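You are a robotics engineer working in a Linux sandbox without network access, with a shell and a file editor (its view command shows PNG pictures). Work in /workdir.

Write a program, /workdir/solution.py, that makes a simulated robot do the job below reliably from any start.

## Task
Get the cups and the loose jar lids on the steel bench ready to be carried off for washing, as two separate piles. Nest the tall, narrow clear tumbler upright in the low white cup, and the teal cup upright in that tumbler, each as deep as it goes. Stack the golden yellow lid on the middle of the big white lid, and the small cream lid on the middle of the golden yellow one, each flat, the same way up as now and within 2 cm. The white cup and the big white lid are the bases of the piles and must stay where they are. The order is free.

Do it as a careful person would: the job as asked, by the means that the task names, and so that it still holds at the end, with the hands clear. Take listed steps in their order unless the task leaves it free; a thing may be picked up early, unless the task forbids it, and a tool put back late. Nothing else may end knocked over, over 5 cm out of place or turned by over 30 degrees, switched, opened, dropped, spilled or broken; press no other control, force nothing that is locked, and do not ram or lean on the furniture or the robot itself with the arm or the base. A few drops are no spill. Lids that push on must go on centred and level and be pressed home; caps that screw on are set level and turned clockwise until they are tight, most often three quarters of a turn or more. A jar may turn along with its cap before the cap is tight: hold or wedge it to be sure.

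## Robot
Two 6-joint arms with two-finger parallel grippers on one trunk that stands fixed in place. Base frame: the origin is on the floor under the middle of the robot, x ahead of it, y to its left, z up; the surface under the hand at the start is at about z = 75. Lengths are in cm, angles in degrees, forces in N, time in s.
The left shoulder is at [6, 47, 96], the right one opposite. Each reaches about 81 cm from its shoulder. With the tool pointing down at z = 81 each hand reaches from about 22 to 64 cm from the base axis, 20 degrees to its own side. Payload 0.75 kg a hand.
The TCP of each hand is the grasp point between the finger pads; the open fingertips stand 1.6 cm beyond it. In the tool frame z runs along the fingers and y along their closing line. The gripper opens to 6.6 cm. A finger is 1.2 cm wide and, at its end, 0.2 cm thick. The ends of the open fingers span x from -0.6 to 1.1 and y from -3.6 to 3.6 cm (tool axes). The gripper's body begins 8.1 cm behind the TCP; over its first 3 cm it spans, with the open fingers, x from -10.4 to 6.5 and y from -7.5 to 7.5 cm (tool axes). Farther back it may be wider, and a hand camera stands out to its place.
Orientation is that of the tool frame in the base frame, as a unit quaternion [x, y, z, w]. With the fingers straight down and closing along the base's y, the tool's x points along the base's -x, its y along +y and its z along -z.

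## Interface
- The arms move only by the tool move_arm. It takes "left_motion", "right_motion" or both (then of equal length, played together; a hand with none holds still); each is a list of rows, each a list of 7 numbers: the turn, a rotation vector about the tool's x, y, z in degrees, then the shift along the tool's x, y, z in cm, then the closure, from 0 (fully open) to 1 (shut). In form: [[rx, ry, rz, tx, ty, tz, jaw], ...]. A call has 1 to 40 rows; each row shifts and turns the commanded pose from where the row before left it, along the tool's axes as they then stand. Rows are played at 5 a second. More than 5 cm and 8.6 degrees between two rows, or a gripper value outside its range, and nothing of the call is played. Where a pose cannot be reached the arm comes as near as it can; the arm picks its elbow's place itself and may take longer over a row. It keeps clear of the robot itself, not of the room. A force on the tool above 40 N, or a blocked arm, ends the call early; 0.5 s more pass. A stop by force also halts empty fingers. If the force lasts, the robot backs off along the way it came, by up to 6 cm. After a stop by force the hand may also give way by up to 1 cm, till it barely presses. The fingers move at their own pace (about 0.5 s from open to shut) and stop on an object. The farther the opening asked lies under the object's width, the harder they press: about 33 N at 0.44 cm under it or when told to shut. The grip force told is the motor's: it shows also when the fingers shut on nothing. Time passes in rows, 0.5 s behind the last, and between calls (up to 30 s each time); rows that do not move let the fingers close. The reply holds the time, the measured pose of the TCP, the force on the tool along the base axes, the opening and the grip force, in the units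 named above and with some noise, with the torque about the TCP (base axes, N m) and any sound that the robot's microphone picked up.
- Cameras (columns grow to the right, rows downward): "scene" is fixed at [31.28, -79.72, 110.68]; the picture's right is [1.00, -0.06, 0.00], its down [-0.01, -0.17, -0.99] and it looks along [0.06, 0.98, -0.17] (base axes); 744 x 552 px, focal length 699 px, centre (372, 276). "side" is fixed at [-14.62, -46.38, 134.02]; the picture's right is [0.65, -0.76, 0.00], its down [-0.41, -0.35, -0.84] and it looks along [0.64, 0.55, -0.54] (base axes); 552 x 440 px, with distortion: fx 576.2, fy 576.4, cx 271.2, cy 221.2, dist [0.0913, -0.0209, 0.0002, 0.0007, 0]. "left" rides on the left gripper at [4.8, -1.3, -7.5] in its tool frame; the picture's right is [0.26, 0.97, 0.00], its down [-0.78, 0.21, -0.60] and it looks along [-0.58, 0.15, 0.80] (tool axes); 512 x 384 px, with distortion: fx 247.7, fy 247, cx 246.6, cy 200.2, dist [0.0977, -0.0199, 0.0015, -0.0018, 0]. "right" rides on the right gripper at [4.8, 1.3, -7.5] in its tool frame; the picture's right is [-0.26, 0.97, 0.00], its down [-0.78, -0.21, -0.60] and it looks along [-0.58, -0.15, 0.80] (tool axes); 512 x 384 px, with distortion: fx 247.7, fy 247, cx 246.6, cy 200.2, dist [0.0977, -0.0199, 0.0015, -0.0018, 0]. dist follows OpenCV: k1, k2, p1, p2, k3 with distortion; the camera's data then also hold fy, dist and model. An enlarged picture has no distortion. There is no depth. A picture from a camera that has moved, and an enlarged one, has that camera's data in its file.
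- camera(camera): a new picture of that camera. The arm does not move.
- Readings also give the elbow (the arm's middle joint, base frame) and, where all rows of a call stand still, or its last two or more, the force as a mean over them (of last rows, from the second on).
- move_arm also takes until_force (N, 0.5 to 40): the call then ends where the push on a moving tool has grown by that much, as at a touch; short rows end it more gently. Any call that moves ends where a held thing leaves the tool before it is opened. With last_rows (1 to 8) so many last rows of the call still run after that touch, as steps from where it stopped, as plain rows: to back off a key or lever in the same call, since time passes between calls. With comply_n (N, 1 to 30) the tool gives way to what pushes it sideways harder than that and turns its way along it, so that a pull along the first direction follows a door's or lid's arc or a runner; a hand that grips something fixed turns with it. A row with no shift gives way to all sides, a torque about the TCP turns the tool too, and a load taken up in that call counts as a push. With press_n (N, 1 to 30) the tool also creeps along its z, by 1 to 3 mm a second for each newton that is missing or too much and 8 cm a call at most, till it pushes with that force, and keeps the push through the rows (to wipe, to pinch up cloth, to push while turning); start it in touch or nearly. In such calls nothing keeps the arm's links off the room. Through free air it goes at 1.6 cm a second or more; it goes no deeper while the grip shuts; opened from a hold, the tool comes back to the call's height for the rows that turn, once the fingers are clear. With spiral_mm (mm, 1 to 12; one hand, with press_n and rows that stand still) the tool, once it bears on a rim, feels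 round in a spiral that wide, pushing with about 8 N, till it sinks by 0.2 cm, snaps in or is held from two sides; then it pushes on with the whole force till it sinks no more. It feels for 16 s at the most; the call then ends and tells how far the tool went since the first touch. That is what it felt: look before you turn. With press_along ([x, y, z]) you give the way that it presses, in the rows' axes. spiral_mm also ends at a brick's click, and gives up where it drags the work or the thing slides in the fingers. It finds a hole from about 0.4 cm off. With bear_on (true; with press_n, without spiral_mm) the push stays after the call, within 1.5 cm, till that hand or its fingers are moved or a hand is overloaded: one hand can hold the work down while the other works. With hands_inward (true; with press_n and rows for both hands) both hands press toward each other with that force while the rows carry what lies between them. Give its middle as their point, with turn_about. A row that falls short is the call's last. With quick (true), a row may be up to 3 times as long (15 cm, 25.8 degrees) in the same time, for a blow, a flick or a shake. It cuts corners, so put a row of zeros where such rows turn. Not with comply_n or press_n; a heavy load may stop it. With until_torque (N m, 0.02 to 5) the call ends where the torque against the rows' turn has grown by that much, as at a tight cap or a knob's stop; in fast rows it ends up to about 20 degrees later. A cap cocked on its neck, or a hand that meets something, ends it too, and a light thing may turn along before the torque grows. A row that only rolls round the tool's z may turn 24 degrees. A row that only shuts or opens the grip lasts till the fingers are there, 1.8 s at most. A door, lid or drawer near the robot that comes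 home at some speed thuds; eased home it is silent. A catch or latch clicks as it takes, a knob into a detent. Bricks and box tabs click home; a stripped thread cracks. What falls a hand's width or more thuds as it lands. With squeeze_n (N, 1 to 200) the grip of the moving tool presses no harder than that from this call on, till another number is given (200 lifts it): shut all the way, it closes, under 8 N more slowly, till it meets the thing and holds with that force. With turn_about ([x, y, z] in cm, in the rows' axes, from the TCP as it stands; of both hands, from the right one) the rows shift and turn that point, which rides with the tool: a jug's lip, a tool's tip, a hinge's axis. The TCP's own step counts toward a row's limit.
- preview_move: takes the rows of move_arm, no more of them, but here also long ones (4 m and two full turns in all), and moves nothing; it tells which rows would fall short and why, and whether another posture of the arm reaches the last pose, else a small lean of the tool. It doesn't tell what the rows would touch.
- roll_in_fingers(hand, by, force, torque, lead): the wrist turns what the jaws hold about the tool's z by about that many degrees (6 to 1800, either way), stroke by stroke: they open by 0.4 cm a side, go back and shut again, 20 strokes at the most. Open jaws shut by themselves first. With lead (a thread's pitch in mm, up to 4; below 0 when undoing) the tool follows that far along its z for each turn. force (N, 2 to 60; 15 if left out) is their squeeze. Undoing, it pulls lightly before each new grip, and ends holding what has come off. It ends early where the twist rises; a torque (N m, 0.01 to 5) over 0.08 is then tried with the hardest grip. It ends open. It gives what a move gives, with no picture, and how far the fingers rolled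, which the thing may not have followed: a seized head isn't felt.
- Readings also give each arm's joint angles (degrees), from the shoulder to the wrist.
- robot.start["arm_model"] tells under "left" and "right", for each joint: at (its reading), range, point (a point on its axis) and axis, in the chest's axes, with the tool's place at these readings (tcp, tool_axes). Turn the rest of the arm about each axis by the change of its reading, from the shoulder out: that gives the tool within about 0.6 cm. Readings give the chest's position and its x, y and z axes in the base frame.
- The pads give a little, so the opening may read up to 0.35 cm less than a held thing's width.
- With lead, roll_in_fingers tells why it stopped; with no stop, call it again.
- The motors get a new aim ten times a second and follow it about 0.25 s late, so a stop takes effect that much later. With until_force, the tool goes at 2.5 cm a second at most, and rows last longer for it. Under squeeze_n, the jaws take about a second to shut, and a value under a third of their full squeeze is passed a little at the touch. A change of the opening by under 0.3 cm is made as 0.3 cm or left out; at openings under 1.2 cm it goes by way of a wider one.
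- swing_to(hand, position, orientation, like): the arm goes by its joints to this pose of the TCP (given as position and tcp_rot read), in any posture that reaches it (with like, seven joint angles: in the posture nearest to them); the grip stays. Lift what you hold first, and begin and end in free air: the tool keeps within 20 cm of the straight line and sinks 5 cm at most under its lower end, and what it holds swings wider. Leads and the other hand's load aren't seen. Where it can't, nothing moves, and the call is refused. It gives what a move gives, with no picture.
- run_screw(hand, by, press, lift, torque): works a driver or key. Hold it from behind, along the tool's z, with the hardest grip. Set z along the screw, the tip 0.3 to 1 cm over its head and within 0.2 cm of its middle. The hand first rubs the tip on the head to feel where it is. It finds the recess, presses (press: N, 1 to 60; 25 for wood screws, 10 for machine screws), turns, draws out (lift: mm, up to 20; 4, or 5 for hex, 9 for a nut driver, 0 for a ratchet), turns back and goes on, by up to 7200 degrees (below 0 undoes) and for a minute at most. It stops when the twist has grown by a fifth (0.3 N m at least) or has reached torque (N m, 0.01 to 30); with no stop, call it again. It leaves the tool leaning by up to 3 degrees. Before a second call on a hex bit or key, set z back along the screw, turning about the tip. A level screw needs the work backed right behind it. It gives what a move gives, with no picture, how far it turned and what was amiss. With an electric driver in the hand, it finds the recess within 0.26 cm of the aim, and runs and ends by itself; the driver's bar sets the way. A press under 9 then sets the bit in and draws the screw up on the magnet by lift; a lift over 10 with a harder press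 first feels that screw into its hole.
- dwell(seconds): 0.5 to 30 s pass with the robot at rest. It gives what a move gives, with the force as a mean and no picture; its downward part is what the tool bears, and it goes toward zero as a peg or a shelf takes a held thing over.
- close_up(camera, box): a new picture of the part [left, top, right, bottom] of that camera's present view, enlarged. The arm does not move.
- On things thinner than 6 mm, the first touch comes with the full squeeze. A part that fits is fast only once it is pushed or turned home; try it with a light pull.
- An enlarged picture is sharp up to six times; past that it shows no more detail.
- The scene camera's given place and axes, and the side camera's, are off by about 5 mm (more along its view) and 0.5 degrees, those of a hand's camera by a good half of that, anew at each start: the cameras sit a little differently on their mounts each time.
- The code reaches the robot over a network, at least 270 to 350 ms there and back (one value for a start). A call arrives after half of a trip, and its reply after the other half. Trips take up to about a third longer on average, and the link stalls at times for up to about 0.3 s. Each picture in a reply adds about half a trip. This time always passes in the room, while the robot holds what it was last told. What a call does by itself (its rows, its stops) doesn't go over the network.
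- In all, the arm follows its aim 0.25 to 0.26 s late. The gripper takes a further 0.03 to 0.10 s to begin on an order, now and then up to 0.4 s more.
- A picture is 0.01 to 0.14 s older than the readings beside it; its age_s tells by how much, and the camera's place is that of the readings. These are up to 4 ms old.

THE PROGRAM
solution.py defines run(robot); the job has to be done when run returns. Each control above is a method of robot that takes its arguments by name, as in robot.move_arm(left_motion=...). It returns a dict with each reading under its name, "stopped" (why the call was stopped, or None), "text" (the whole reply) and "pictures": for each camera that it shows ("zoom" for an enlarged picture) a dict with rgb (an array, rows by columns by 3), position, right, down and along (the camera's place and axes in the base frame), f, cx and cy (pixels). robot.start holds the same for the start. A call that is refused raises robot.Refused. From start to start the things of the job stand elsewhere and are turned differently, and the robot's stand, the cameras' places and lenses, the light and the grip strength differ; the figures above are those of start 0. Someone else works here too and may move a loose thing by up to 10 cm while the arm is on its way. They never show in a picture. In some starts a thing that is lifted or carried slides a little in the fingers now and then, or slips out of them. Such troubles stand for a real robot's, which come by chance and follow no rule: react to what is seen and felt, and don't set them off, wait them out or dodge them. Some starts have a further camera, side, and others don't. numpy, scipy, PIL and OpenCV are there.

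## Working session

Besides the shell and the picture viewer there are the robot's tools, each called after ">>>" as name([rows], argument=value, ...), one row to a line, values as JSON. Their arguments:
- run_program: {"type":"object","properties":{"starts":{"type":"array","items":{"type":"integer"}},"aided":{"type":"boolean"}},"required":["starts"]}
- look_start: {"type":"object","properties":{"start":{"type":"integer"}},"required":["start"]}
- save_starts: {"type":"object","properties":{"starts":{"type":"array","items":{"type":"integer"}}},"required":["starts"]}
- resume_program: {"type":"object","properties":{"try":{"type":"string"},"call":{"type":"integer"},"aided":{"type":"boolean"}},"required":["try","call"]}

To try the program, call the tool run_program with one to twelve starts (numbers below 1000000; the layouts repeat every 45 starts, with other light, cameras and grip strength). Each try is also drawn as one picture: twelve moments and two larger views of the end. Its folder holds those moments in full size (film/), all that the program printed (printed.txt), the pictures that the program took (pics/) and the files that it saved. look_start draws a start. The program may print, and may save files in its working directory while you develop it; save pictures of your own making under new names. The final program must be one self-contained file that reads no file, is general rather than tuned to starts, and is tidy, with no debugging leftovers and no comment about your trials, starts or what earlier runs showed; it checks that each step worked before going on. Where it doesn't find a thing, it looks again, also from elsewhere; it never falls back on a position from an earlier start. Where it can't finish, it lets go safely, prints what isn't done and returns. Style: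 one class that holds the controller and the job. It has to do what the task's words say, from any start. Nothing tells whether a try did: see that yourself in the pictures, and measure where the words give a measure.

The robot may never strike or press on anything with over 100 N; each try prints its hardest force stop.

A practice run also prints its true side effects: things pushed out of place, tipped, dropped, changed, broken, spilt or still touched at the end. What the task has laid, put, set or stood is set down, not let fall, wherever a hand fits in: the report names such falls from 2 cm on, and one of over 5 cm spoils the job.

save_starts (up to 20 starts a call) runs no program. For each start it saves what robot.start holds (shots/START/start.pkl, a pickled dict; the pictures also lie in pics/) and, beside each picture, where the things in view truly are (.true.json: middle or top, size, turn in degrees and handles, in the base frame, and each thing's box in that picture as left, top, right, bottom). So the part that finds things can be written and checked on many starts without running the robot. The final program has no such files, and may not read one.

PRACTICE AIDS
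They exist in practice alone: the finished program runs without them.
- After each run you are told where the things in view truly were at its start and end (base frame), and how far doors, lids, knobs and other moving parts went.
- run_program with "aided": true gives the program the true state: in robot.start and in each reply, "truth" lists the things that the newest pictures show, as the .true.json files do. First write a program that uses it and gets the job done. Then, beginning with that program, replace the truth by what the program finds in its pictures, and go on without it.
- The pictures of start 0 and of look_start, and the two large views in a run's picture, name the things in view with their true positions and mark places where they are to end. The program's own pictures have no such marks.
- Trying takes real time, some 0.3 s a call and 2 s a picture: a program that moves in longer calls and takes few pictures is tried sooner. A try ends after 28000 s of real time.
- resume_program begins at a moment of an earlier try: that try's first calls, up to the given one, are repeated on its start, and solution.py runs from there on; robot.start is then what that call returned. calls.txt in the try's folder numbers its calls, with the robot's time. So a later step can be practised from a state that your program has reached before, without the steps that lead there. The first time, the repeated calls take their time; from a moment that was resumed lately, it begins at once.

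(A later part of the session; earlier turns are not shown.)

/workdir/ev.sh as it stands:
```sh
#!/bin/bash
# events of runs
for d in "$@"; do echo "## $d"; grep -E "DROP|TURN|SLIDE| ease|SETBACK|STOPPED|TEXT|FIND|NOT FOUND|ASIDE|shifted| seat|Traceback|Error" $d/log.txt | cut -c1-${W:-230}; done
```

>>> run_program(starts=[91,99,100,101,102,103,96,104], aided=true)

```text
start 91: the program ran to its end; ended at 220 s after 128 calls; force stops 0; side effects: none; picture: runs/018_start91/film.png
truly, at the start (base frame, cm): tooth glass middle [43.5, -16.0, 80.3], turned 180.0 degrees; weighing cup middle [30.5, -8.4, 78.0], turned -92.0 degrees; rinsing cup middle [54.4, -6.8, 79.3], turned 118.0 degrees; day cream lid middle [49.0, 5.0, 75.6], turned 90.0 degrees; night cream lid middle [37.0, 7.0, 75.6], turned 90.0 degrees; eye balm lid middle [45.0, 15.0, 75.6], turned 90.0 degrees; shoe polisher switch middle [53.5, 28.0, 85.0], slid to 0.0 (shut 0.0, open 2.2); polishing brush middle [63.0, 9.3, 87.0], turned to -0.0 degrees (shut 0.0, open 360.0); shoe dryer middle [53.5, -37.0, 87.5], turned -90.0 degrees
truly, at the end (base frame, cm): tooth glass middle [30.5, -8.2, 80.7], turned -176.0 degrees; weighing cup middle [30.5, -8.4, 78.0], turned -92.0 degrees; rinsing cup middle [30.5, -8.2, 83.0], turned 114.0 degrees; day cream lid middle [49.0, 5.0, 75.6], turned 90.0 degrees; night cream lid middle [37.0, 7.0, 75.6], turned 90.0 degrees; eye balm lid middle [45.0, 15.0, 75.6], turned 90.0 degrees; shoe polisher switch middle [53.5, 28.0, 85.0], slid to 0.0 (shut 0.0, open 2.2); left ankle boot middle [37.0, 57.0, 84.3], turned 90.0 degrees; shoe polisher middle [63.0, 24.0, 85.0], turned -90.0 degrees; shoe dryer middle [53.5, -37.0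, 87.5], turned -90.0 degrees; shoe dryer start button middle [64.7, -47.0, 89.0], slid to -0.0 (shut 0.0, open 0.3)
truly, parts that move: shoe polisher switch slides from 0 (shut) to 22 (open) mm: 0 at the start, 0 to 0 on the way, 0 at the end; polishing brush turns from 0 (shut) to 360 (open) degrees: -0 at the start, -0 to -0 on the way, -0 at the end; shoe dryer start button slides from 0 (shut) to 3 (open) mm: -0 at the start, -0 to -0 on the way, -0 at the end
Setback: dev drop.
Not done: the golden lid is not seen in its place with the white lid.
Not done: the cream lid is not seen in its place with the golden lid.

start 99: the program ran to its end; ended at 277 s after 132 calls; force stops 0; side effects: none; picture: runs/018_start99/film.png
truly, at the start (base frame, cm): tooth glass middle [60.5, -21.0, 80.3], turned -93.0 degrees; weighing cup middle [31.7, -18.1, 78.0], turned 37.0 degrees; rinsing cup middle [49.9, -18.1, 79.3], turned 79.0 degrees; day cream lid middle [49.0, -5.0, 75.6], turned 90.0 degrees; night cream lid middle [37.0, -3.0, 75.6], turned 90.0 degrees; eye balm lid middle [45.0, 5.0, 75.6], turned 90.0 degrees; shoe polisher switch middle [53.5, 18.0, 85.0], slid to 0.0 (shut 0.0, open 2.2); polishing brush middle [63.0, -0.7, 87.0], turned to -0.0 degrees (shut 0.0, open 360.0); shoe polisher middle [63.0, 14.0, 85.0], turned -90.0 degrees; shoe dryer middle [53.5, -47.0, 87.5], turned -90.0 degrees
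truly, at the end (base frame, cm): tooth glass middle [31.5, -18.1, 80.7], turned -88.0 degrees; weighing cup middle [31.4, -18.1, 78.0], turned 37.0 degrees; rinsing cup middle [31.5, -18.1, 82.9], turned 164.0 degrees; day cream lid middle [49.0, -5.0, 75.6], turned 90.0 degrees; night cream lid middle [37.0, -3.0, 75.6], turned 90.0 degrees; eye balm lid middle [45.0, 5.0, 75.6], turned 90.0 degrees; shoe polisher switch middle [53.5, 18.0, 85.0], slid to 0.0 (shut 0.0, open 2.2); left ankle boot middle [37.0, 47.0, 84.3], turned 90.0 degrees; dehumidifier switch middle [56.5, 50.0, 108.0], slid to 0.0 (shut 0.0, open 2.0); shoe polisher middle [63.0, 14.0, 85.0], turned -90.0 degrees; shoe dryer middle [53.5, -47.0, 87.5], turned -90.0 degrees
truly, parts that move: shoe polisher switch slides from 0 (shut) to 22 (open) mm: 0 at the start, 0 to 0 on the way, 0 at the end; polishing brush turns from 0 (shut) to 360 (open) degrees: -0 at the start, -0 to -0 on the way, -0 at the end; dehumidifier switch slides from 0 (shut) to 20 (open) mm: 0 at the start, 0 to 0 on the way, 0 at the end; shoe dryer start button slides from 0 (shut) to 3 (open) mm: -0 at the start, -0 to -0 on the way, -0 at the end
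Setback: dev drop.
Not done: the golden lid is not seen in its place with the white lid.
Not done: the cream lid is not seen in its place with the golden lid.

start 100: the program ran to its end; ended at 352 s after 177 calls; force stops 0; side effects: none; picture: runs/018_start100/film.png
truly, at the start (base frame, cm): tooth glass middle [49.0, -18.8, 80.3], turned 166.0 degrees; weighing cup middle [30.6, -18.9, 78.0], turned -128.0 degrees; rinsing cup middle [61.0, -10.2, 79.3], turned -8.0 degrees; day cream lid middle [49.0, 0.0, 75.6], turned 90.0 degrees; night cream lid middle [37.0, 2.0, 75.6], turned 90.0 degrees; eye balm lid middle [45.0, 10.0, 75.6], turned 90.0 degrees; shoe dryer middle [53.5, -42.0, 87.5], turned -90.0 degrees; shoe polisher switch middle [53.5, 23.0, 85.0], slid to 0.0 (shut 0.0, open 2.2); polishing brush middle [63.0, 4.3, 87.0], turned to -0.0 degrees (shut 0.0, open 360.0); shoe dryer start button middle [64.7, -52.0, 89.0], slid to -0.0 (shut 0.0, open 0.3); shoe polisher middle [63.0, 19.0, 85.0], turned -90.0 degrees
truly, at the end (base frame, cm): tooth glass middle [30.6, -18.9, 80.7], turned 175.0 degrees; weighing cup middle [30.6, -18.9, 78.0], turned -128.0 degrees; rinsing cup middle [30.6, -18.9, 83.0], turned -9.0 degrees; day cream lid middle [49.0, 0.0, 75.6], turned 90.0 degrees; night cream lid middle [37.0, 2.0, 75.6], turned 90.0 degrees; eye balm lid middle [45.0, 10.0, 75.6], turned 90.0 degrees; left ankle boot middle [37.0, 52.0, 84.3], turned 90.0 degrees; shoe polisher middle [63.0, 19.0, 85.0], turned -90.0 degrees; shoe dryer middle [55.4, -40.6, 87.5], turned -97.0 degrees; polishing brush middle [63.0, 4.3, 87.0], turned to -0.0 degrees (shut 0.0, open 360.0); shoe dryer start button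 middle [65.3, -51.8, 89.0], slid to -0.0 (shut 0.0, open 0.3)
truly, parts that move: shoe polisher switch slides from 0 (shut) to 22 (open) mm: 0 at the start, 0 to 0 on the way, 0 at the end; polishing brush turns from 0 (shut) to 360 (open) degrees: -0 at the start, -0 to -0 on the way, -0 at the end; shoe dryer start button slides from 0 (shut) to 3 (open) mm: -0 at the start, -0 to -0 on the way, -0 at the end
Setback: the clear tumbler is not seen where it should be.
Setback: dev drop.
Setback: the teal cup is not seen where it should be.
Not done: the golden lid is not seen in its place with the white lid.
Not done: the cream lid is not seen in its place with the golden lid.

start 101: the program ran to its end; ended at 209 s after 115 calls; force stops 0; side effects: none; picture: runs/018_start101/film.png
truly, at the start (base frame, cm): tooth glass middle [58.9, -26.6, 80.3], turned 56.0 degrees; weighing cup middle [34.5, -22.7, 78.0], turned 2.0 degrees; rinsing cup middle [61.2, -10.0, 79.3], turned 57.0 degrees; day cream lid middle [49.0, -5.0, 75.6], turned 90.0 degrees; night cream lid middle [37.0, -3.0, 75.6], turned 90.0 degrees; eye balm lid middle [45.0, 5.0, 75.6], turned 90.0 degrees; shoe polisher switch middle [53.5, 18.0, 85.0], slid to 0.0 (shut 0.0, open 2.2); polishing brush middle [63.0, -0.7, 87.0], turned to -0.0 degrees (shut 0.0, open 360.0); shoe polisher middle [63.0, 14.0, 85.0], turned -90.0 degrees
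truly, at the end (base frame, cm): tooth glass middle [34.2, -22.9, 80.7], turned 50.0 degrees; weighing cup middle [34.5, -22.7, 78.0], turned 2.0 degrees; rinsing cup middle [34.2, -22.9, 83.0], turned 81.0 degrees; day cream lid middle [49.0, -5.0, 75.6], turned 90.0 degrees; night cream lid middle [37.0, -3.0, 75.6], turned 90.0 degrees; eye balm lid middle [45.0, 5.0, 75.6], turned 90.0 degrees; shoe polisher switch middle [53.5, 18.0, 85.0], slid to 0.0 (shut 0.0, open 2.2); left ankle boot middle [37.0, 47.0, 84.3], turned 90.0 degrees; shoe polisher middle [63.0, 14.0, 85.0], turned -90.0 degrees; shoe dryer middle [53.5, -47.0, 87.5], turned -90.0 degrees
truly, parts that move: shoe polisher switch slides from 0 (shut) to 22 (open) mm: 0 at the start, 0 to 0 on the way, 0 at the end; polishing brush turns from 0 (shut) to 360 (open) degrees: -0 at the start, -0 to -0 on the way, -0 at the end; dehumidifier switch slides from 0 (shut) to 20 (open) mm: 0 at the start, 0 to 0 on the way, 0 at the end; shoe dryer start button slides from 0 (shut) to 3 (open) mm: -0 at the start, -0 to -0 on the way, -0 at the end
Setback: dev drop.
Not done: the golden lid is not seen in its place with the white lid.
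Not done: the cream lid is not seen in its place with the golden lid.

start 102: the program ran to its end; ended at 229 s after 118 calls; force stops 0; side effects: none; picture: runs/018_start102/film.png
truly, at the start (base frame, cm): tooth glass middle [50.0, -14.5, 80.3], turned -122.0 degrees; weighing cup middle [34.4, -11.0, 78.0], turned 51.0 degrees; rinsing cup middle [63.8, -16.6, 79.3], turned 10.0 degrees; day cream lid middle [54.0, 0.0, 75.6], turned 90.0 degrees; night cream lid middle [42.0, 2.0, 75.6], turned 90.0 degrees; eye balm lid middle [50.0, 10.0, 75.6], turned 90.0 degrees; shoe polisher switch middle [58.5, 23.0, 85.0], slid to 0.0 (shut 0.0, open 2.2); polishing brush middle [68.0, 4.3, 87.0], turned to -0.0 degrees (shut 0.0, open 360.0); shoe polisher middle [68.0, 19.0, 85.0], turned -90.0 degrees
truly, at the end (base frame, cm): tooth glass middle [35.7, -11.6, 80.7], turned -130.0 degrees; weighing cup middle [35.8, -11.6, 78.0], turned 56.0 degrees; rinsing cup middle [35.8, -11.5, 82.9], turned 13.0 degrees; day cream lid middle [54.0, 0.0, 75.6], turned 90.0 degrees; night cream lid middle [42.0, 2.0, 75.6], turned 90.0 degrees; eye balm lid middle [50.0, 10.0, 75.6], turned 90.0 degrees; shoe polisher switch middle [58.5, 23.0, 85.0], slid to 0.0 (shut 0.0, open 2.2); left ankle boot middle [42.0, 52.0, 84.3], turned 90.0 degrees
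truly, parts that move: shoe polisher switch slides from 0 (shut) to 22 (open) mm: 0 at the start, 0 to 0 on the way, 0 at the end; polishing brush turns from 0 (shut) to 360 (open) degrees: -0 at the start, -0 to -0 on the way, -0 at the end; shoe dryer start button slides from 0 (shut) to 3 (open) mm: -0 at the start, -0 to -0 on the way, -0 at the end
Setback: dev drop.
Not done: the golden lid is not seen in its place with the white lid.
Not done: the cream lid is not seen in its place with the golden lid.

start 103: the program ran to its end; ended at 219 s after 112 calls; force stops 0; side effects: none; picture: runs/018_start103/film.png
truly, at the start (base frame, cm): tooth glass middle [52.3, -20.7, 80.3], turned 149.0 degrees; weighing cup middle [32.8, -11.2, 78.0], turned 157.0 degrees; rinsing cup middle [64.4, -17.0, 79.3], turned 16.0 degrees; day cream lid middle [49.0, 0.0, 75.6], turned 90.0 degrees; night cream lid middle [37.0, 2.0, 75.6], turned 90.0 degrees; eye balm lid middle [45.0, 10.0, 75.6], turned 90.0 degrees; shoe polisher switch middle [53.5, 23.0, 85.0], slid to 0.0 (shut 0.0, open 2.2); polishing brush middle [63.0, 4.3, 87.0], turned to -0.0 degrees (shut 0.0, open 360.0); shoe polisher middle [63.0, 19.0, 85.0], turned -90.0 degrees
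truly, at the end (base frame, cm): tooth glass middle [32.7, -11.3, 80.7], turned 150.0 degrees; weighing cup middle [32.8, -11.2, 78.0], turned 157.0 degrees; rinsing cup middle [32.7, -11.3, 83.0], turned 11.0 degrees; day cream lid middle [49.0, 0.0, 75.6], turned 90.0 degrees; night cream lid middle [37.0, 2.0, 75.6], turned 90.0 degrees; eye balm lid middle [45.0, 10.0, 75.6], turned 90.0 degrees; shoe polisher switch middle [53.5, 23.0, 85.0], slid to 0.0 (shut 0.0, open 2.2); left ankle boot middle [37.0, 52.0, 84.3], turned 90.0 degrees; shoe polisher middle [63.0, 19.0, 85.0], turned -90.0 degrees; shoe dryer middle [53.5, -42.0, 87.5], turned -90.0 degrees
truly, parts that move: shoe polisher switch slides from 0 (shut) to 22 (open) mm: 0 at the start, 0 to 0 on the way, 0 at the end; polishing brush turns from 0 (shut) to 360 (open) degrees: -0 at the start, -0 to -0 on the way, -0 at the end; shoe dryer start button slides from 0 (shut) to 3 (open) mm: -0 at the start, -0 to -0 on the way, -0 at the end
Setback: dev drop.
Not done: the golden lid is not seen in its place with the white lid.
Not done: the cream lid is not seen in its place with the golden lid.

start 96: the program ran to its end; ended at 238 s after 129 calls; force stops 0; side effects: none; picture: runs/018_start96/film.png
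truly, at the start (base frame, cm): tooth glass middle [51.2, -21.8, 80.3], turned 35.0 degrees; weighing cup middle [33.8, -16.2, 78.0], turned -5.0 degrees; rinsing cup middle [47.6, -12.4, 79.3], turned -1.0 degrees; day cream lid middle [44.0, 0.0, 75.6], turned 90.0 degrees; night cream lid middle [32.0, 2.0, 75.6], turned 90.0 degrees; eye balm lid middle [40.0, 10.0, 75.6], turned 90.0 degrees; shoe dryer middle [48.5, -42.0, 87.5], turned -90.0 degrees; shoe dryer start button middle [59.7, -52.0, 89.0], slid to -0.0 (shut 0.0, open 0.3); shoe polisher switch middle [48.5, 23.0, 85.0], slid to 0.0 (shut 0.0, open 2.2); polishing brush middle [58.0, 4.3, 87.0], turned to -0.0 degrees (shut 0.0, open 360.0); shoe polisher middle [58.0, 19.0, 85.0], turned -90.0 degrees
truly, at the end (base frame, cm): tooth glass middle [51.2, -21.8, 80.3], turned 35.0 degrees; weighing cup middle [33.8, -16.2, 78.0], turned -5.0 degrees; rinsing cup middle [47.6, -12.4, 79.3], turned -1.0 degrees; day cream lid middle [32.0, 2.0, 76.9], turned 90.0 degrees; night cream lid middle [32.0, 2.0, 75.6], turned 90.0 degrees; eye balm lid middle [32.1, 2.1, 78.2], turned 90.0 degrees; shoe polisher switch middle [48.5, 23.0, 85.0], slid to 0.0 (shut 0.0, open 2.2); shoe polisher middle [58.0, 19.0, 85.0], turned -90.0 degrees; left ankle boot middle [32.0, 52.0, 84.3], turned 90.0 degrees; shoe dryer middle [48.5, -42.0, 87.5], turned -90.0 degrees; shoe dryer start button middle [59.7, -52.0, 89.0], slid to -0.0 (shut 0.0, open 0.3); polishing brush middle [58.0, 4.3, 87.0], turned to -0.0 degrees (shut 0.0, open 360.0)
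truly, parts that move: shoe dryer start button slides from 0 (shut) to 3 (open) mm: -0 at the start, -0 to -0 on the way, -0 at the end; shoe polisher switch slides from 0 (shut) to 22 (open) mm: 0 at the start, 0 to 0 on the way, 0 at the end; polishing brush turns from 0 (shut) to 360 (open) degrees: -0 at the start, -0 to -0 on the way, -0 at the end
Setback: dev drop.
Not done: the clear tumbler is not seen in its place with the white cup.
Not done: the teal cup is not seen in its place with the clear tumbler.

start 104: the program ran to its end; ended at 217 s after 108 calls; force stops 0; side effects: none; picture: runs/018_start104/film.png
truly, at the start (base frame, cm): tooth glass middle [50.9, -16.7, 80.3], turned -123.0 degrees; weighing cup middle [33.3, -7.3, 78.0], turned 8.0 degrees; rinsing cup middle [57.2, 1.6, 79.3], turned -106.0 degrees; day cream lid middle [49.0, 5.0, 75.6], turned 90.0 degrees; night cream lid middle [37.0, 7.0, 75.6], turned 90.0 degrees; eye balm lid middle [45.0, 15.0, 75.6], turned 90.0 degrees; shoe dryer middle [53.5, -37.0, 87.5], turned -90.0 degrees; shoe polisher switch middle [53.5, 28.0, 85.0], slid to 0.0 (shut 0.0, open 2.2); polishing brush middle [63.0, 9.3, 87.0], turned to -0.0 degrees (shut 0.0, open 360.0)
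truly, at the end (base frame, cm): tooth glass middle [50.9, -16.7, 80.3], turned -123.0 degrees; weighing cup middle [33.3, -7.3, 78.0], turned 8.0 degrees; rinsing cup middle [57.2, 1.6, 79.3], turned -106.0 degrees; day cream lid middle [36.8, 6.8, 76.9], turned 59.0 degrees; night cream lid middle [37.0, 7.0, 75.6], turned 90.0 degrees; eye balm lid middle [36.8, 7.0, 78.2], turned 81.0 degrees; shoe polisher switch middle [53.5, 28.0, 85.0], slid to 0.0 (shut 0.0, open 2.2); left ankle boot middle [37.0, 57.0, 84.3], turned 90.0 degrees; shoe polisher middle [63.0, 24.0, 85.0], turned -90.0 degrees; shoe dryer middle [53.5, -37.0, 87.5], turned -90.0 degrees; shoe dryer start button middle [64.7, -47.0, 89.0], slid to -0.0 (shut 0.0, open 0.3); polishing brush middle [63.0, 9.3, 87.0], turned to -0.0 degrees (shut 0.0, open 360.0)
truly, parts that move: shoe polisher switch slides from 0 (shut) to 22 (open) mm: 0 at the start, 0 to 0 on the way, 0 at the end; polishing brush turns from 0 (shut) to 360 (open) degrees: -0 at the start, -0 to -0 on the way, -0 at the end; dehumidifier switch slides from 0 (shut) to 20 (open) mm: 0 at the start, 0 to 0 on the way, 0 at the end; shoe dryer start button slides from 0 (shut) to 3 (open) mm: -0 at the start, -0 to -0 on the way, -0 at the end
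Setback: dev drop.
Not done: the clear tumbler is not seen in its place with the white cup.
Not done: the teal cup is not seen in its place with the clear tumbler.
```

```bash
cd /workdir; ./ev.sh runs/018*
```

```text
## runs/018_start100
 31    77 SETBACK the clear tumbler is not seen where it should be 
 42    85 FIND clear tumbler [ 42.36 -19.08  75.06] {'name': 'tooth glass', 'centre': [42.7, -18.8, 80.3], 'size': [7.2, 6.8, 10.5], 'yaw': 167.0, 'tilt': 0, 'foot_top_z': [75.0, 85.5]}
 96   174 DROP teal cup [ 34.59 -17.9   88.59] [-0. -0.  1.]
 98   177 SETBACK dev drop 
106   184 FIND teal cup [ 38.99 -22.94  77.87] {'name': 'rinsing cup', 'centre': [43.4, -24.1, 78.0], 'size': [6.6, 6.3, 8.5], 'yaw': -101.0, 'tilt': 88, 'foot_top_z': [73.7, 82.2]}
122   233 SETBACK the teal cup is not seen where it should be 
133   242 FIND teal cup [ 39.15 -22.47  77.85] {'name': 'rinsing cup', 'centre': [43.8, -22.5, 78.0], 'size': [6.6, 6.3, 8.5], 'yaw': -87.0, 'tilt': 87, 'foot_top_z': [73.5, 82.5]}
164   324  seat 0.04
## runs/018_start101
 40    99 DROP clear tumbler [ 39.46 -22.5   83.78] [0. 0. 1.]
 42   103 SETBACK dev drop 
103   189  seat -0.04
## runs/018_start102
 35    93 DROP clear tumbler [ 35.93 -11.17  83.66] [-0. -0.  1.]
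 37    96 SETBACK dev drop 
 44   104 FIND clear tumbler [ 36.06 -11.17  75.53] {'name': 'tooth glass', 'centre': [36.0, -11.4, 80.7], 'size': [7.2, 6.8, 10.5], 'yaw': -123.0, 'tilt': 0, 'foot_top_z': [75.4, 85.9]}
 47   104   shifted white cup [ 1.3  -0.32] False
 52   115   shifted white cup [ 1.24 -0.15] False
 56   120   shifted white cup [ 1.29 -0.33] False
 62   131   shifted white cup [ 1.36 -0.58] False
 66   136   shifted white cup [ 1.35 -0.5 ] True
108   207  seat -0.07
## runs/018_start103
 64   140 DROP teal cup [ 42.58 -12.62  88.61] [0. 0. 1.]
 65   142 TEXT ['heard: thud']
 66   144 SETBACK dev drop 
 73   152 FIND teal cup [ 42.62 -12.58  74.97] {'name': 'rinsing cup', 'centre': [42.4, -13.2, 79.3], 'size': [6.6, 6.3, 8.5], 'yaw': 15.0, 'tilt': 0, 'foot_top_z': [75.0, 83.5]}
102   198  seat -0.02
## runs/018_start104
 63   141 DROP cream lid [39.49 10.04 79.16] [-0.  0.  1.]
 65   144 SETBACK dev drop 
 72   152 FIND cream lid [39.94 10.55 76.34] {'name': 'eye balm lid', 'centre': [40.4, 10.4, 76.9], 'size': [5.4, 5.4, 1.3], 'yaw': 86.0, 'tilt': 31, 'foot_top_z': [74.4, 79.4]}
## runs/018_start91
 71   141 DROP teal cup [37.25 -7.61 88.47] [-0.  0.  1.]
 73   144 SETBACK dev drop 
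 81   152 FIND teal cup [47.28 -7.74 74.93] {'name': 'rinsing cup', 'centre': [47.5, -7.9, 79.3], 'size': [6.6, 6.3, 8.5], 'yaw': 115.0, 'tilt': 0, 'foot_top_z': [75.0, 83.5]}
116   200  seat -0.06
## runs/018_start96
 73   152 DROP cream lid [33.45  2.99 79.18] [ 0. -0.  1.]
 75   155 SETBACK dev drop 
 83   162 FIND cream lid [33.39  2.91 77.57] {'name': 'eye balm lid', 'centre': [33.0, 3.0, 78.2], 'size': [5.4, 5.4, 1.3], 'yaw': 90.0, 'tilt': 0, 'foot_top_z': [77.6, 78.9]}
## runs/018_start99
 73   152 DROP teal cup [ 36.12 -18.23  88.59] [-0. -0.  1.]
 75   155 SETBACK dev drop 
 83   162 FIND teal cup [ 37.93 -22.59  77.8 ] {'name': 'rinsing cup', 'centre': [37.1, -26.8, 78.0], 'size': [6.6, 6.3, 8.5], 'yaw': 171.0, 'tilt': 88, 'foot_top_z': [74.6, 81.3]}
120   256  seat -0.07
```

```bash
cd /workdir && grep -v follow runs/018_start100/log.txt | awk '/fixtures/{print} /DROP/{p=1} p' | cut -c1-210 | head -60
```

```text
 20    32 fixtures [62.8 18.7 85. ] [ 63.5 -44.   94.5] [[63.0, 19.0, 85.0], [53.5, -42.0, 87.5]] cpu 65.97
 96   174 DROP teal cup [ 34.59 -17.9   88.59] [-0. -0.  1.]
 97   175  grip right 0.00 6.59 0.00 [0.0, 0.8, 0.0]
 98   177  grip right 1.00 0.00 25.60 [2.6, 3.3, -0.3]
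 98   177 SETBACK dev drop 
 99   178  grip right 0.74 1.72 0.00 [-2.2, -1.5, -1.5]
100   181   drive right 8 [-0.09 -0.05 -0.05] [ 0.03 -0.09 -0.1 ] [0.3, 0.5, 0.7] 1.72
101   183   drive right 7 [-0.03 -0.05 -0.1 ] [ 0.06 -0.07 -0.09] [2.4, 2.5, 0.3] 6.55
106   184   hypothesis teal cup [ 38.8  -22.58  78.  ] [ 0.94 -0.33  0.04] 1.32 4
106   184   hypothesis teal cup [ 46.78 -24.51  79.62] [-0.93  0.32 -0.17] 0.26 2
106   184 FIND teal cup [ 38.99 -22.94  77.87] {'name': 'rinsing cup', 'centre': [43.4, -24.1, 78.0], 'size': [6.6, 6.3, 8.5], 'yaw': -101.0, 'tilt': 88, 'foot_top_z': [73.7, 82.2]}
110   184  == look golden  err[-0.19 -0.31  0.02] tilt 0.0/0 z75.0 yaw 90.0 | white c err[-0.37 -0.12  0.01] tilt 0.1/0 z75.0 yaw -128.0 | white l err[-0.17 -0.19  0.03] tilt 0.0/0 z75.0 yaw 90.0 | cream l err[
110   184   there {}
110   184 TAKE teal cup right 2.01 -17.50 27.88 [ 6.96 -2.98  4.24]
110   184  travel left [ 28.  14. 107.] 6.00
111   222   drive left 7 [-0.07  0.01 -0.1 ] [-0.02 -0.01  0.02] [3.0, -3.4, 0.7] 6.59
111   222  travel right [ 49.76 -23.72  86.92] 2.71
112   226   drive right 19 [-0.04 -0.09 -0.2 ] [0. 0. 0.] [10.9, 5.9, -0.3] 6.55
116   226  == look teal cu err[-0.41 -0.26  0.01] tilt 87.8/88 z73.7 yaw -101.0
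116   226   there {}
117   232   drive right 9 [0.05 0.28 0.02] [0.01 0.03 0.06] [17.2, 7.5, 0.8] 6.55
118   233   drive right 4 [-0.09 -0.03 -0.16] [-0.   -0.06  0.06] [-7.7, -2.4, -2.8] 6.55
122   233  == look teal cu err[-0.51 -0.76  0.01] tilt 87.8/88 z73.7 yaw -94.0
122   233   there {'teal cup': False}
122   233 SETBACK the teal cup is not seen where it should be 
123   239   drive right 8 [ 0.01  0.03 -0.33] [ 0.03 -0.05  0.11] [-4.9, -0.9, -2.9] 6.55
124   241   drive right 8 [-0.15  0.43 -0.11] [ 0.02 -0.06  0.2 ] [-2.1, 1.2, -3.3] 6.55
129   242  == look golden  err[-0.21 -0.33  0.02] tilt 0.0/0 z75.0 yaw 90.0 | white c err[-0.38 -0.16  0.01] tilt 0.1/0 z75.0 yaw -128.0 | white l err[-0.19 -0.22  0.03] tilt 0.0/0 z75.0 yaw 90.0 | cream l err[
129   242   there {'teal cup': False}
133   242   hypothesis teal cup [ 38.92 -22.06  78.01] [ 0.99 -0.09  0.05] 0.96 3
133   242 FIND teal cup [ 39.15 -22.47  77.85] {'name': 'rinsing cup', 'centre': [43.8, -22.5, 78.0], 'size': [6.6, 6.3, 8.5], 'yaw': -87.0, 'tilt': 87, 'foot_top_z': [73.5, 82.5]}
133   242 TAKE teal cup right 2.14 1.52 28.93 [ 6.96 -2.98  4.24]
133   242  travel right [ 49.65 -21.29  87.43] -0.07
134   280   drive right 15 [ 0.21 -0.1  -0.12] [0. 0. 0.] [-12.3, -4.9, -2.8] 6.55
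138   280  == look teal cu err[-0.43 -0.33  0.06] tilt 87.1/87 z73.5 yaw -87.0
138   280   there {}
139   285   drive right 9 [ 0.09 -0.03  0.16] [-0.06  0.03  0.03] [-7.1, -3.4, -1.1] 6.55
143   285  == look teal cu err[-0.43 -0.33  0.04] tilt 87.1/87 z73.5 yaw -87.0
143   285   there {}
144   292   drive right 9 [-0.1  -0.14 -0.1 ] [-0.09  0.04 -0.01] [-2.5, -1.7, -1.7] 6.55
145   293   drive right 4 [-0.09 -0.07 -0.16] [-0.06  0.08  0.02] [-13.4, -7.0, -1.5] 6.55
146   295  grip right 1.00 0.59 33.00 [1.8, 0.5, -0.3]
147   299   drive right 15 [-0.08 -0.06 -0.04] [-0.03  0.1   0.07] [-0.3, -1.0, -2.9] 0.47
148   304   drive right 25 [-0.02  0.04 -0.19] [-0.01  0.12  0.08] [0.4, -0.9, -4.5] 0.43
152   304  == look teal cu err[-0.4  -0.34  0.03] tilt 7.1/7 z75.5 yaw -16.0 rel36 14 w0.43 grip[ 7.06 -2.92  6.09]
152   304   there {}
152   304 PUT teal cup 3.00 0.00
153   313   drive right 23 [0.07 0.14 0.06] [-0.    0.11  0.13] [-0.8, 1.5, -1.9] 0.43
157   313  == look teal cu err[-0.43 -0.17 -0.05] tilt 0.7/0 z88.7 yaw -16.0 rel36 12 w0.43 grip[ 7.13 -2.93  6.16] | clear t err[-0.4  -0.13 -0.03] tilt 0.2/0 z75.4 yaw 175.0
157   313   there {}
157   313  off [0.01 0.18 1.98]
158   319   drive right 8 [-0.06  0.   -0.12] [-0.02  0.07  0.12] [1.1, -7.2, -4.6] 0.43
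159   322   drive right 14 [-0.08  0.09 -0.05] [-0.01  0.07  0.15] [2.9, 2.9, -3.1] 0.43
160   324  grip right 0.68 2.15 0.10 [2.7, 5.3, -3.0]
164   324  == look teal cu err[-0.37 -0.12  0.03] tilt 0.3/0 z78.8 yaw -9.0
164   324   there {}
164   324  seat 0.04
165   329   drive right 8 [-0.06  0.06 -0.08] [-0.01  0.07  0.15] [0.0, -3.1, -2.4] 2.15
166   331   drive right 7 [-0.08  0.1   0.11] [0.01 0.05 0.18] [0.3, -2.1, -2.8] 6.55
170   331  == look teal cu err[-0.36 -0.14  0.03] tilt 0.3/0 z78.8 yaw -9.0
```

View /workdir/runs/018_start100/film.png

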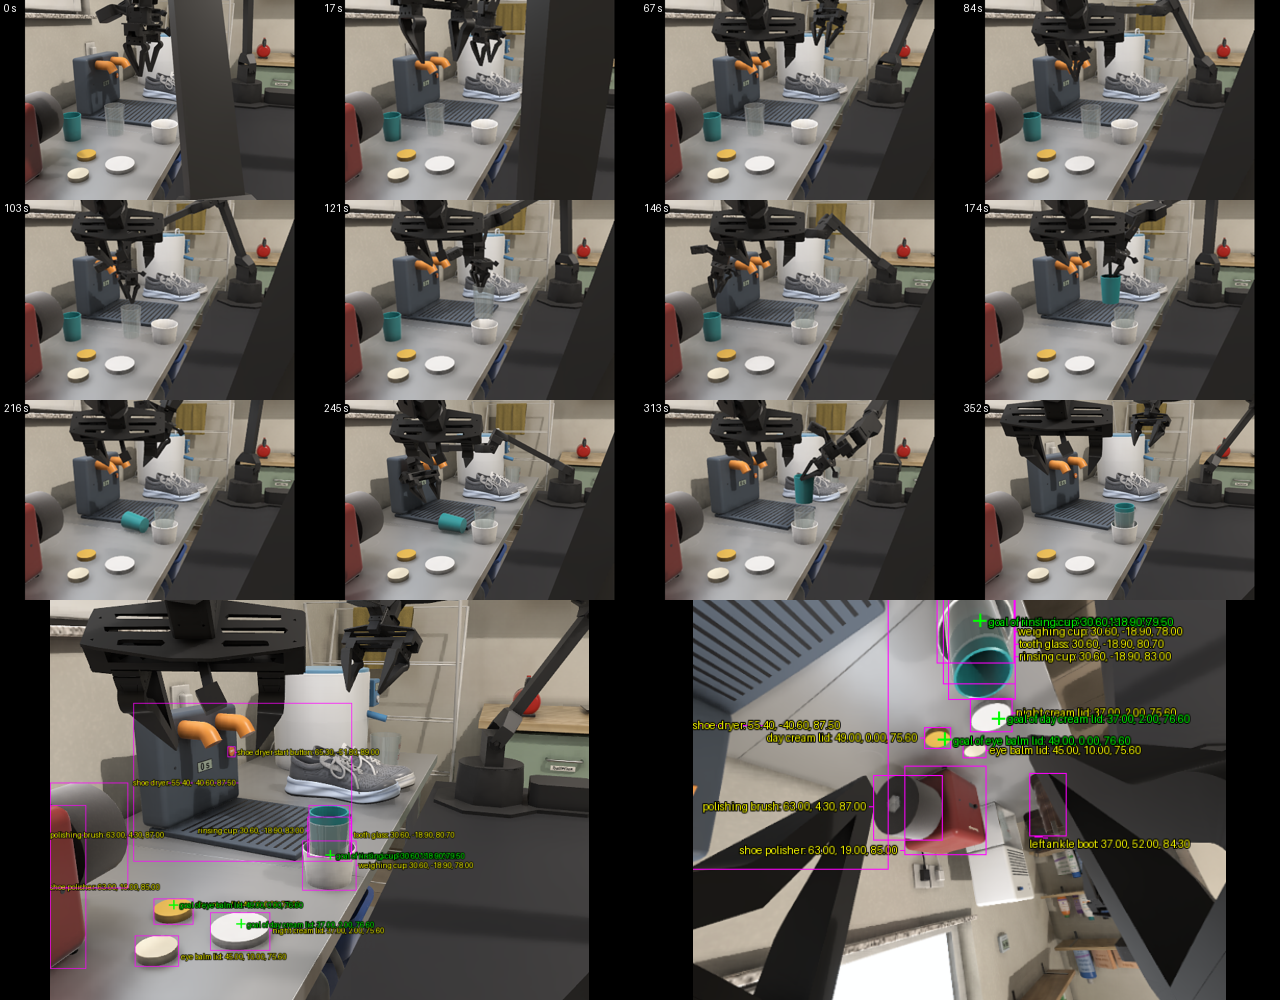

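```bash
cd /workdir && ls && wc -l src/*.py && cat build.py && cat dev.py && cat dev_cfg.py
```

```text
__pycache__
build.py
col.pkl
dev.py
dev_cfg.py
devlib.py
ed.py
ev.sh
geo.py
grid.py
m1.py
m2.py
main.py
mont.py
old
pics
runs
shots
solution.py
src
src_v1
src_v2
src_v3
start0
t_block.py
t_block2.py
t_col.py
t_col2.py
t_drive.py
t_drive2.py
t_fixed.py
t_fric.py
t_fric2.py
t_grip.py
t_kin.py
t_kin2.py
t_mc1.py
t_mc2.py
t_mc2s.py
t_mc3.py
t_obs.py
t_plan.py
t_plan2.py
t_stats.py
tools_common.py
view
viz.py
   88 src/p0_head.py
  298 src/p1_vision.py
  110 src/p2_arm.py
   49 src/p2b_adjust.py
  204 src/p3_plan.py
  743 src/p4_job.py
 1492 total
import glob
open('main.py','w').write(''.join(open(f).read() for f in sorted(glob.glob('src/p*.py'))))
"""Development wrapper: logs against the truth, saves overlays."""
import sys, time, pickle, traceback, os
sys.path.insert(0,'/workdir')
import main as M, viz
from main import *
cv2.setNumThreads(1)
np.set_printoptions(precision=2,suppress=True,linewidth=200)
SH={v:k for k,v in viz.NAME.items()}
class Spy:
    def __init__(s,robot): s._r=robot; s.start=robot.start; s.Refused=robot.Refused; s.truth={t['name']:t for t in robot.start.get('truth') or []}; s.n=0; s.t=0; s.tape=[]
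    def __getattr__(s,k):
        f=getattr(s._r,k)
        def g(**kw):
            r=f(**kw); s.n+=1; s.t=r.get('t',s.t)
            for t in r.get('truth') or []: s.truth[t['name']]=t
            odd=[l for l in r.get('text','').split('\n') if any(w in l for w in ('sound','short','heard','thud'))]
            if odd: s.job.say('TEXT',odd)
            return r
        return g
import re
from dev_cfg import CFG
class Dev(Job):
    def next_thing(s):
        if s.cfg.get('cups'): s.setbacks[GOLD_LID]=99
        if s.cfg.get('lids'): s.setbacks[TUMBLER]=99
        return super().next_thing()
    def put(s,shape):
        d=s.cfg.get('drop')
        if d and d[0] in shape.name:
            s.cfg['drop']=None; _,share,tilt,dz=d[:4]
            arm,grip=s.marks[shape].arm,s.marks[shape].value
            carry=s.carry_plan(arm,shape,s.pose(arm),(grip[:3],unit(grip[3:])))
            stops=[s.pose(arm),*carry.poses]
            q=np.concatenate([inverse(arm,*line(a,b,1.5,4)) for a,b in zip(stops,stops[1:])])
            q=q[:max(1,int(share*len(q)))]; s.drive(arm,q)
            if tilt or dz:
                p,A=s.pose(arm); s.glide(arm,[(p+dz*UP,A@about(d[4] if len(d)>4 else 1,np.radians(tilt)))],1.5)
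            s.say('DROP',shape.name,*s.where(shape))
            s.set_fingers(arm,0.0); s.set_fingers(arm,1.0)
            raise RuntimeError('dev drop')
        super().put(shape)
    def __init__(s,robot):
        m=re.search(r'start(\d+)',os.getcwd()); s.cfg=dict(CFG.get(int(m[1]),{})) if m else {}
        if s.cfg.get('noside'): robot.start['pictures'].pop('side',None)
        s.log=open('log.txt','w'); s.spy=Spy(robot); s.spy.job=s; s.k=0; s.t0=time.process_time(); super().__init__(s.spy); s.say('CFG',os.getcwd(),s.cfg,list(s.cameras))
    def say(s,*w):
        print(f'{s.spy.n:3d} {s.spy.t:5.0f}',*[f'{x:.2f}' if isinstance(x,float) else x for x in w],file=s.log,flush=True)
    def report(s,tag,shapes=None):
        o=[]
        for sh in shapes or s.marks:
            t=s.spy.truth.get(SH[sh]); f,a=s.where(sh); c=f+sh.height/2*a
            if t: o.append(f"{sh.name[:7]} err{c-t['centre']} tilt {angle_between(a,UP):.1f}/{t['tilt']} z{t['foot_top_z'][0]} yaw {t['yaw']}"+(f" rel36 {(t['yaw']-bearing(-s.pose(s.marks[sh].arm)[1][:,0])+18)%36-18:.0f} w{s.marks[sh].arm.width} grip{s.marks[sh].value[:3]}" if s.marks[sh].arm else ''))
            else: o.append(f"{sh.name[:7]} {f} tilt {angle_between(a,UP):.1f}")
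        s.say(' ==',tag,' | '.join(o))
        ims=[]
        for v in s.views:
            s.aim(v); im=viz.bgr(v)
            for sh in s.marks: viz.draw(im,v,sh,*s.where(sh),(0,0,255) if any(f.shot is v.shot for f in s.marks[sh].fits) else (255,0,0))
            ims.append((im,f'{s.spy.n} {tag} {v.shot.camera}'))
        viz.grid(ims,4,480,f'look{s.k:02d}.jpg'); s.k+=1
    def survey(s):
        super().survey(); s.report('survey')
        pickle.dump(dict(views=[dict(vars(v),image=v.image.astype(np.uint8)) for v in s.views],truth=s.spy.truth,feet={k.name:s.where(k)[0] for k in s.marks}),open('survey.pkl','wb'))
        s.say('fixtures',s.fixtures[0].middle,s.fixtures[5].middle,[s.spy.truth.get(k,{}).get('centre') for k in ('shoe polisher','shoe dryer')],'cpu',time.process_time()-s.t0)
        for n,c in s.cameras.items(): s.say(n,np.degrees(c.value[:6]),c.value[6:9],np.degrees(c.value[9:]))
    def look(s,*focus,**kw):
        r=super().look(*focus,**kw); s.report('look',focus); s.say('  there',{k.name:v for k,v in r.items() if not v}); return r
    def find(s,shape,near):
        super().find(shape,near); s.say('FIND',shape.name,s.foot(shape) if shape in s.marks else None,s.spy.truth.get(SH[shape]))
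def run(robot):
    j=Dev(robot)
    try: j.run()
    except Exception: j.say(traceback.format_exc()); print(traceback.format_exc()[-600:])
    pickle.dump(j.stats,open('stats.pkl','wb'))
    j.say('cpu',time.process_time()-j.t0)
    for n,c in j.cameras.items(): j.say(n,np.degrees(c.value[:6]),c.value[6:9],np.degrees(c.value[9:]))
# start -> options; drop = (name, share of the carry, tilt, dz[, tool axis])
CFG={
 91:dict(cups=True,drop=('teal',0.75,0,0)),
 99:dict(cups=True,drop=('teal',0.8,0,0)),
 100:dict(cups=True,drop=('teal',0.88,0,0)),
 101:dict(cups=True,drop=('tumbler',0.8,0,0)),
 102:dict(cups=True,drop=('tumbler',0.9,0,0),noside=True),
 103:dict(cups=True,drop=('teal',0.72,0,0),noside=True),
 96:dict(lids=True,drop=('cream',0.8,0,0)),
 104:dict(lids=True,drop=('cream',0.68,0,0),noside=True),
}
```

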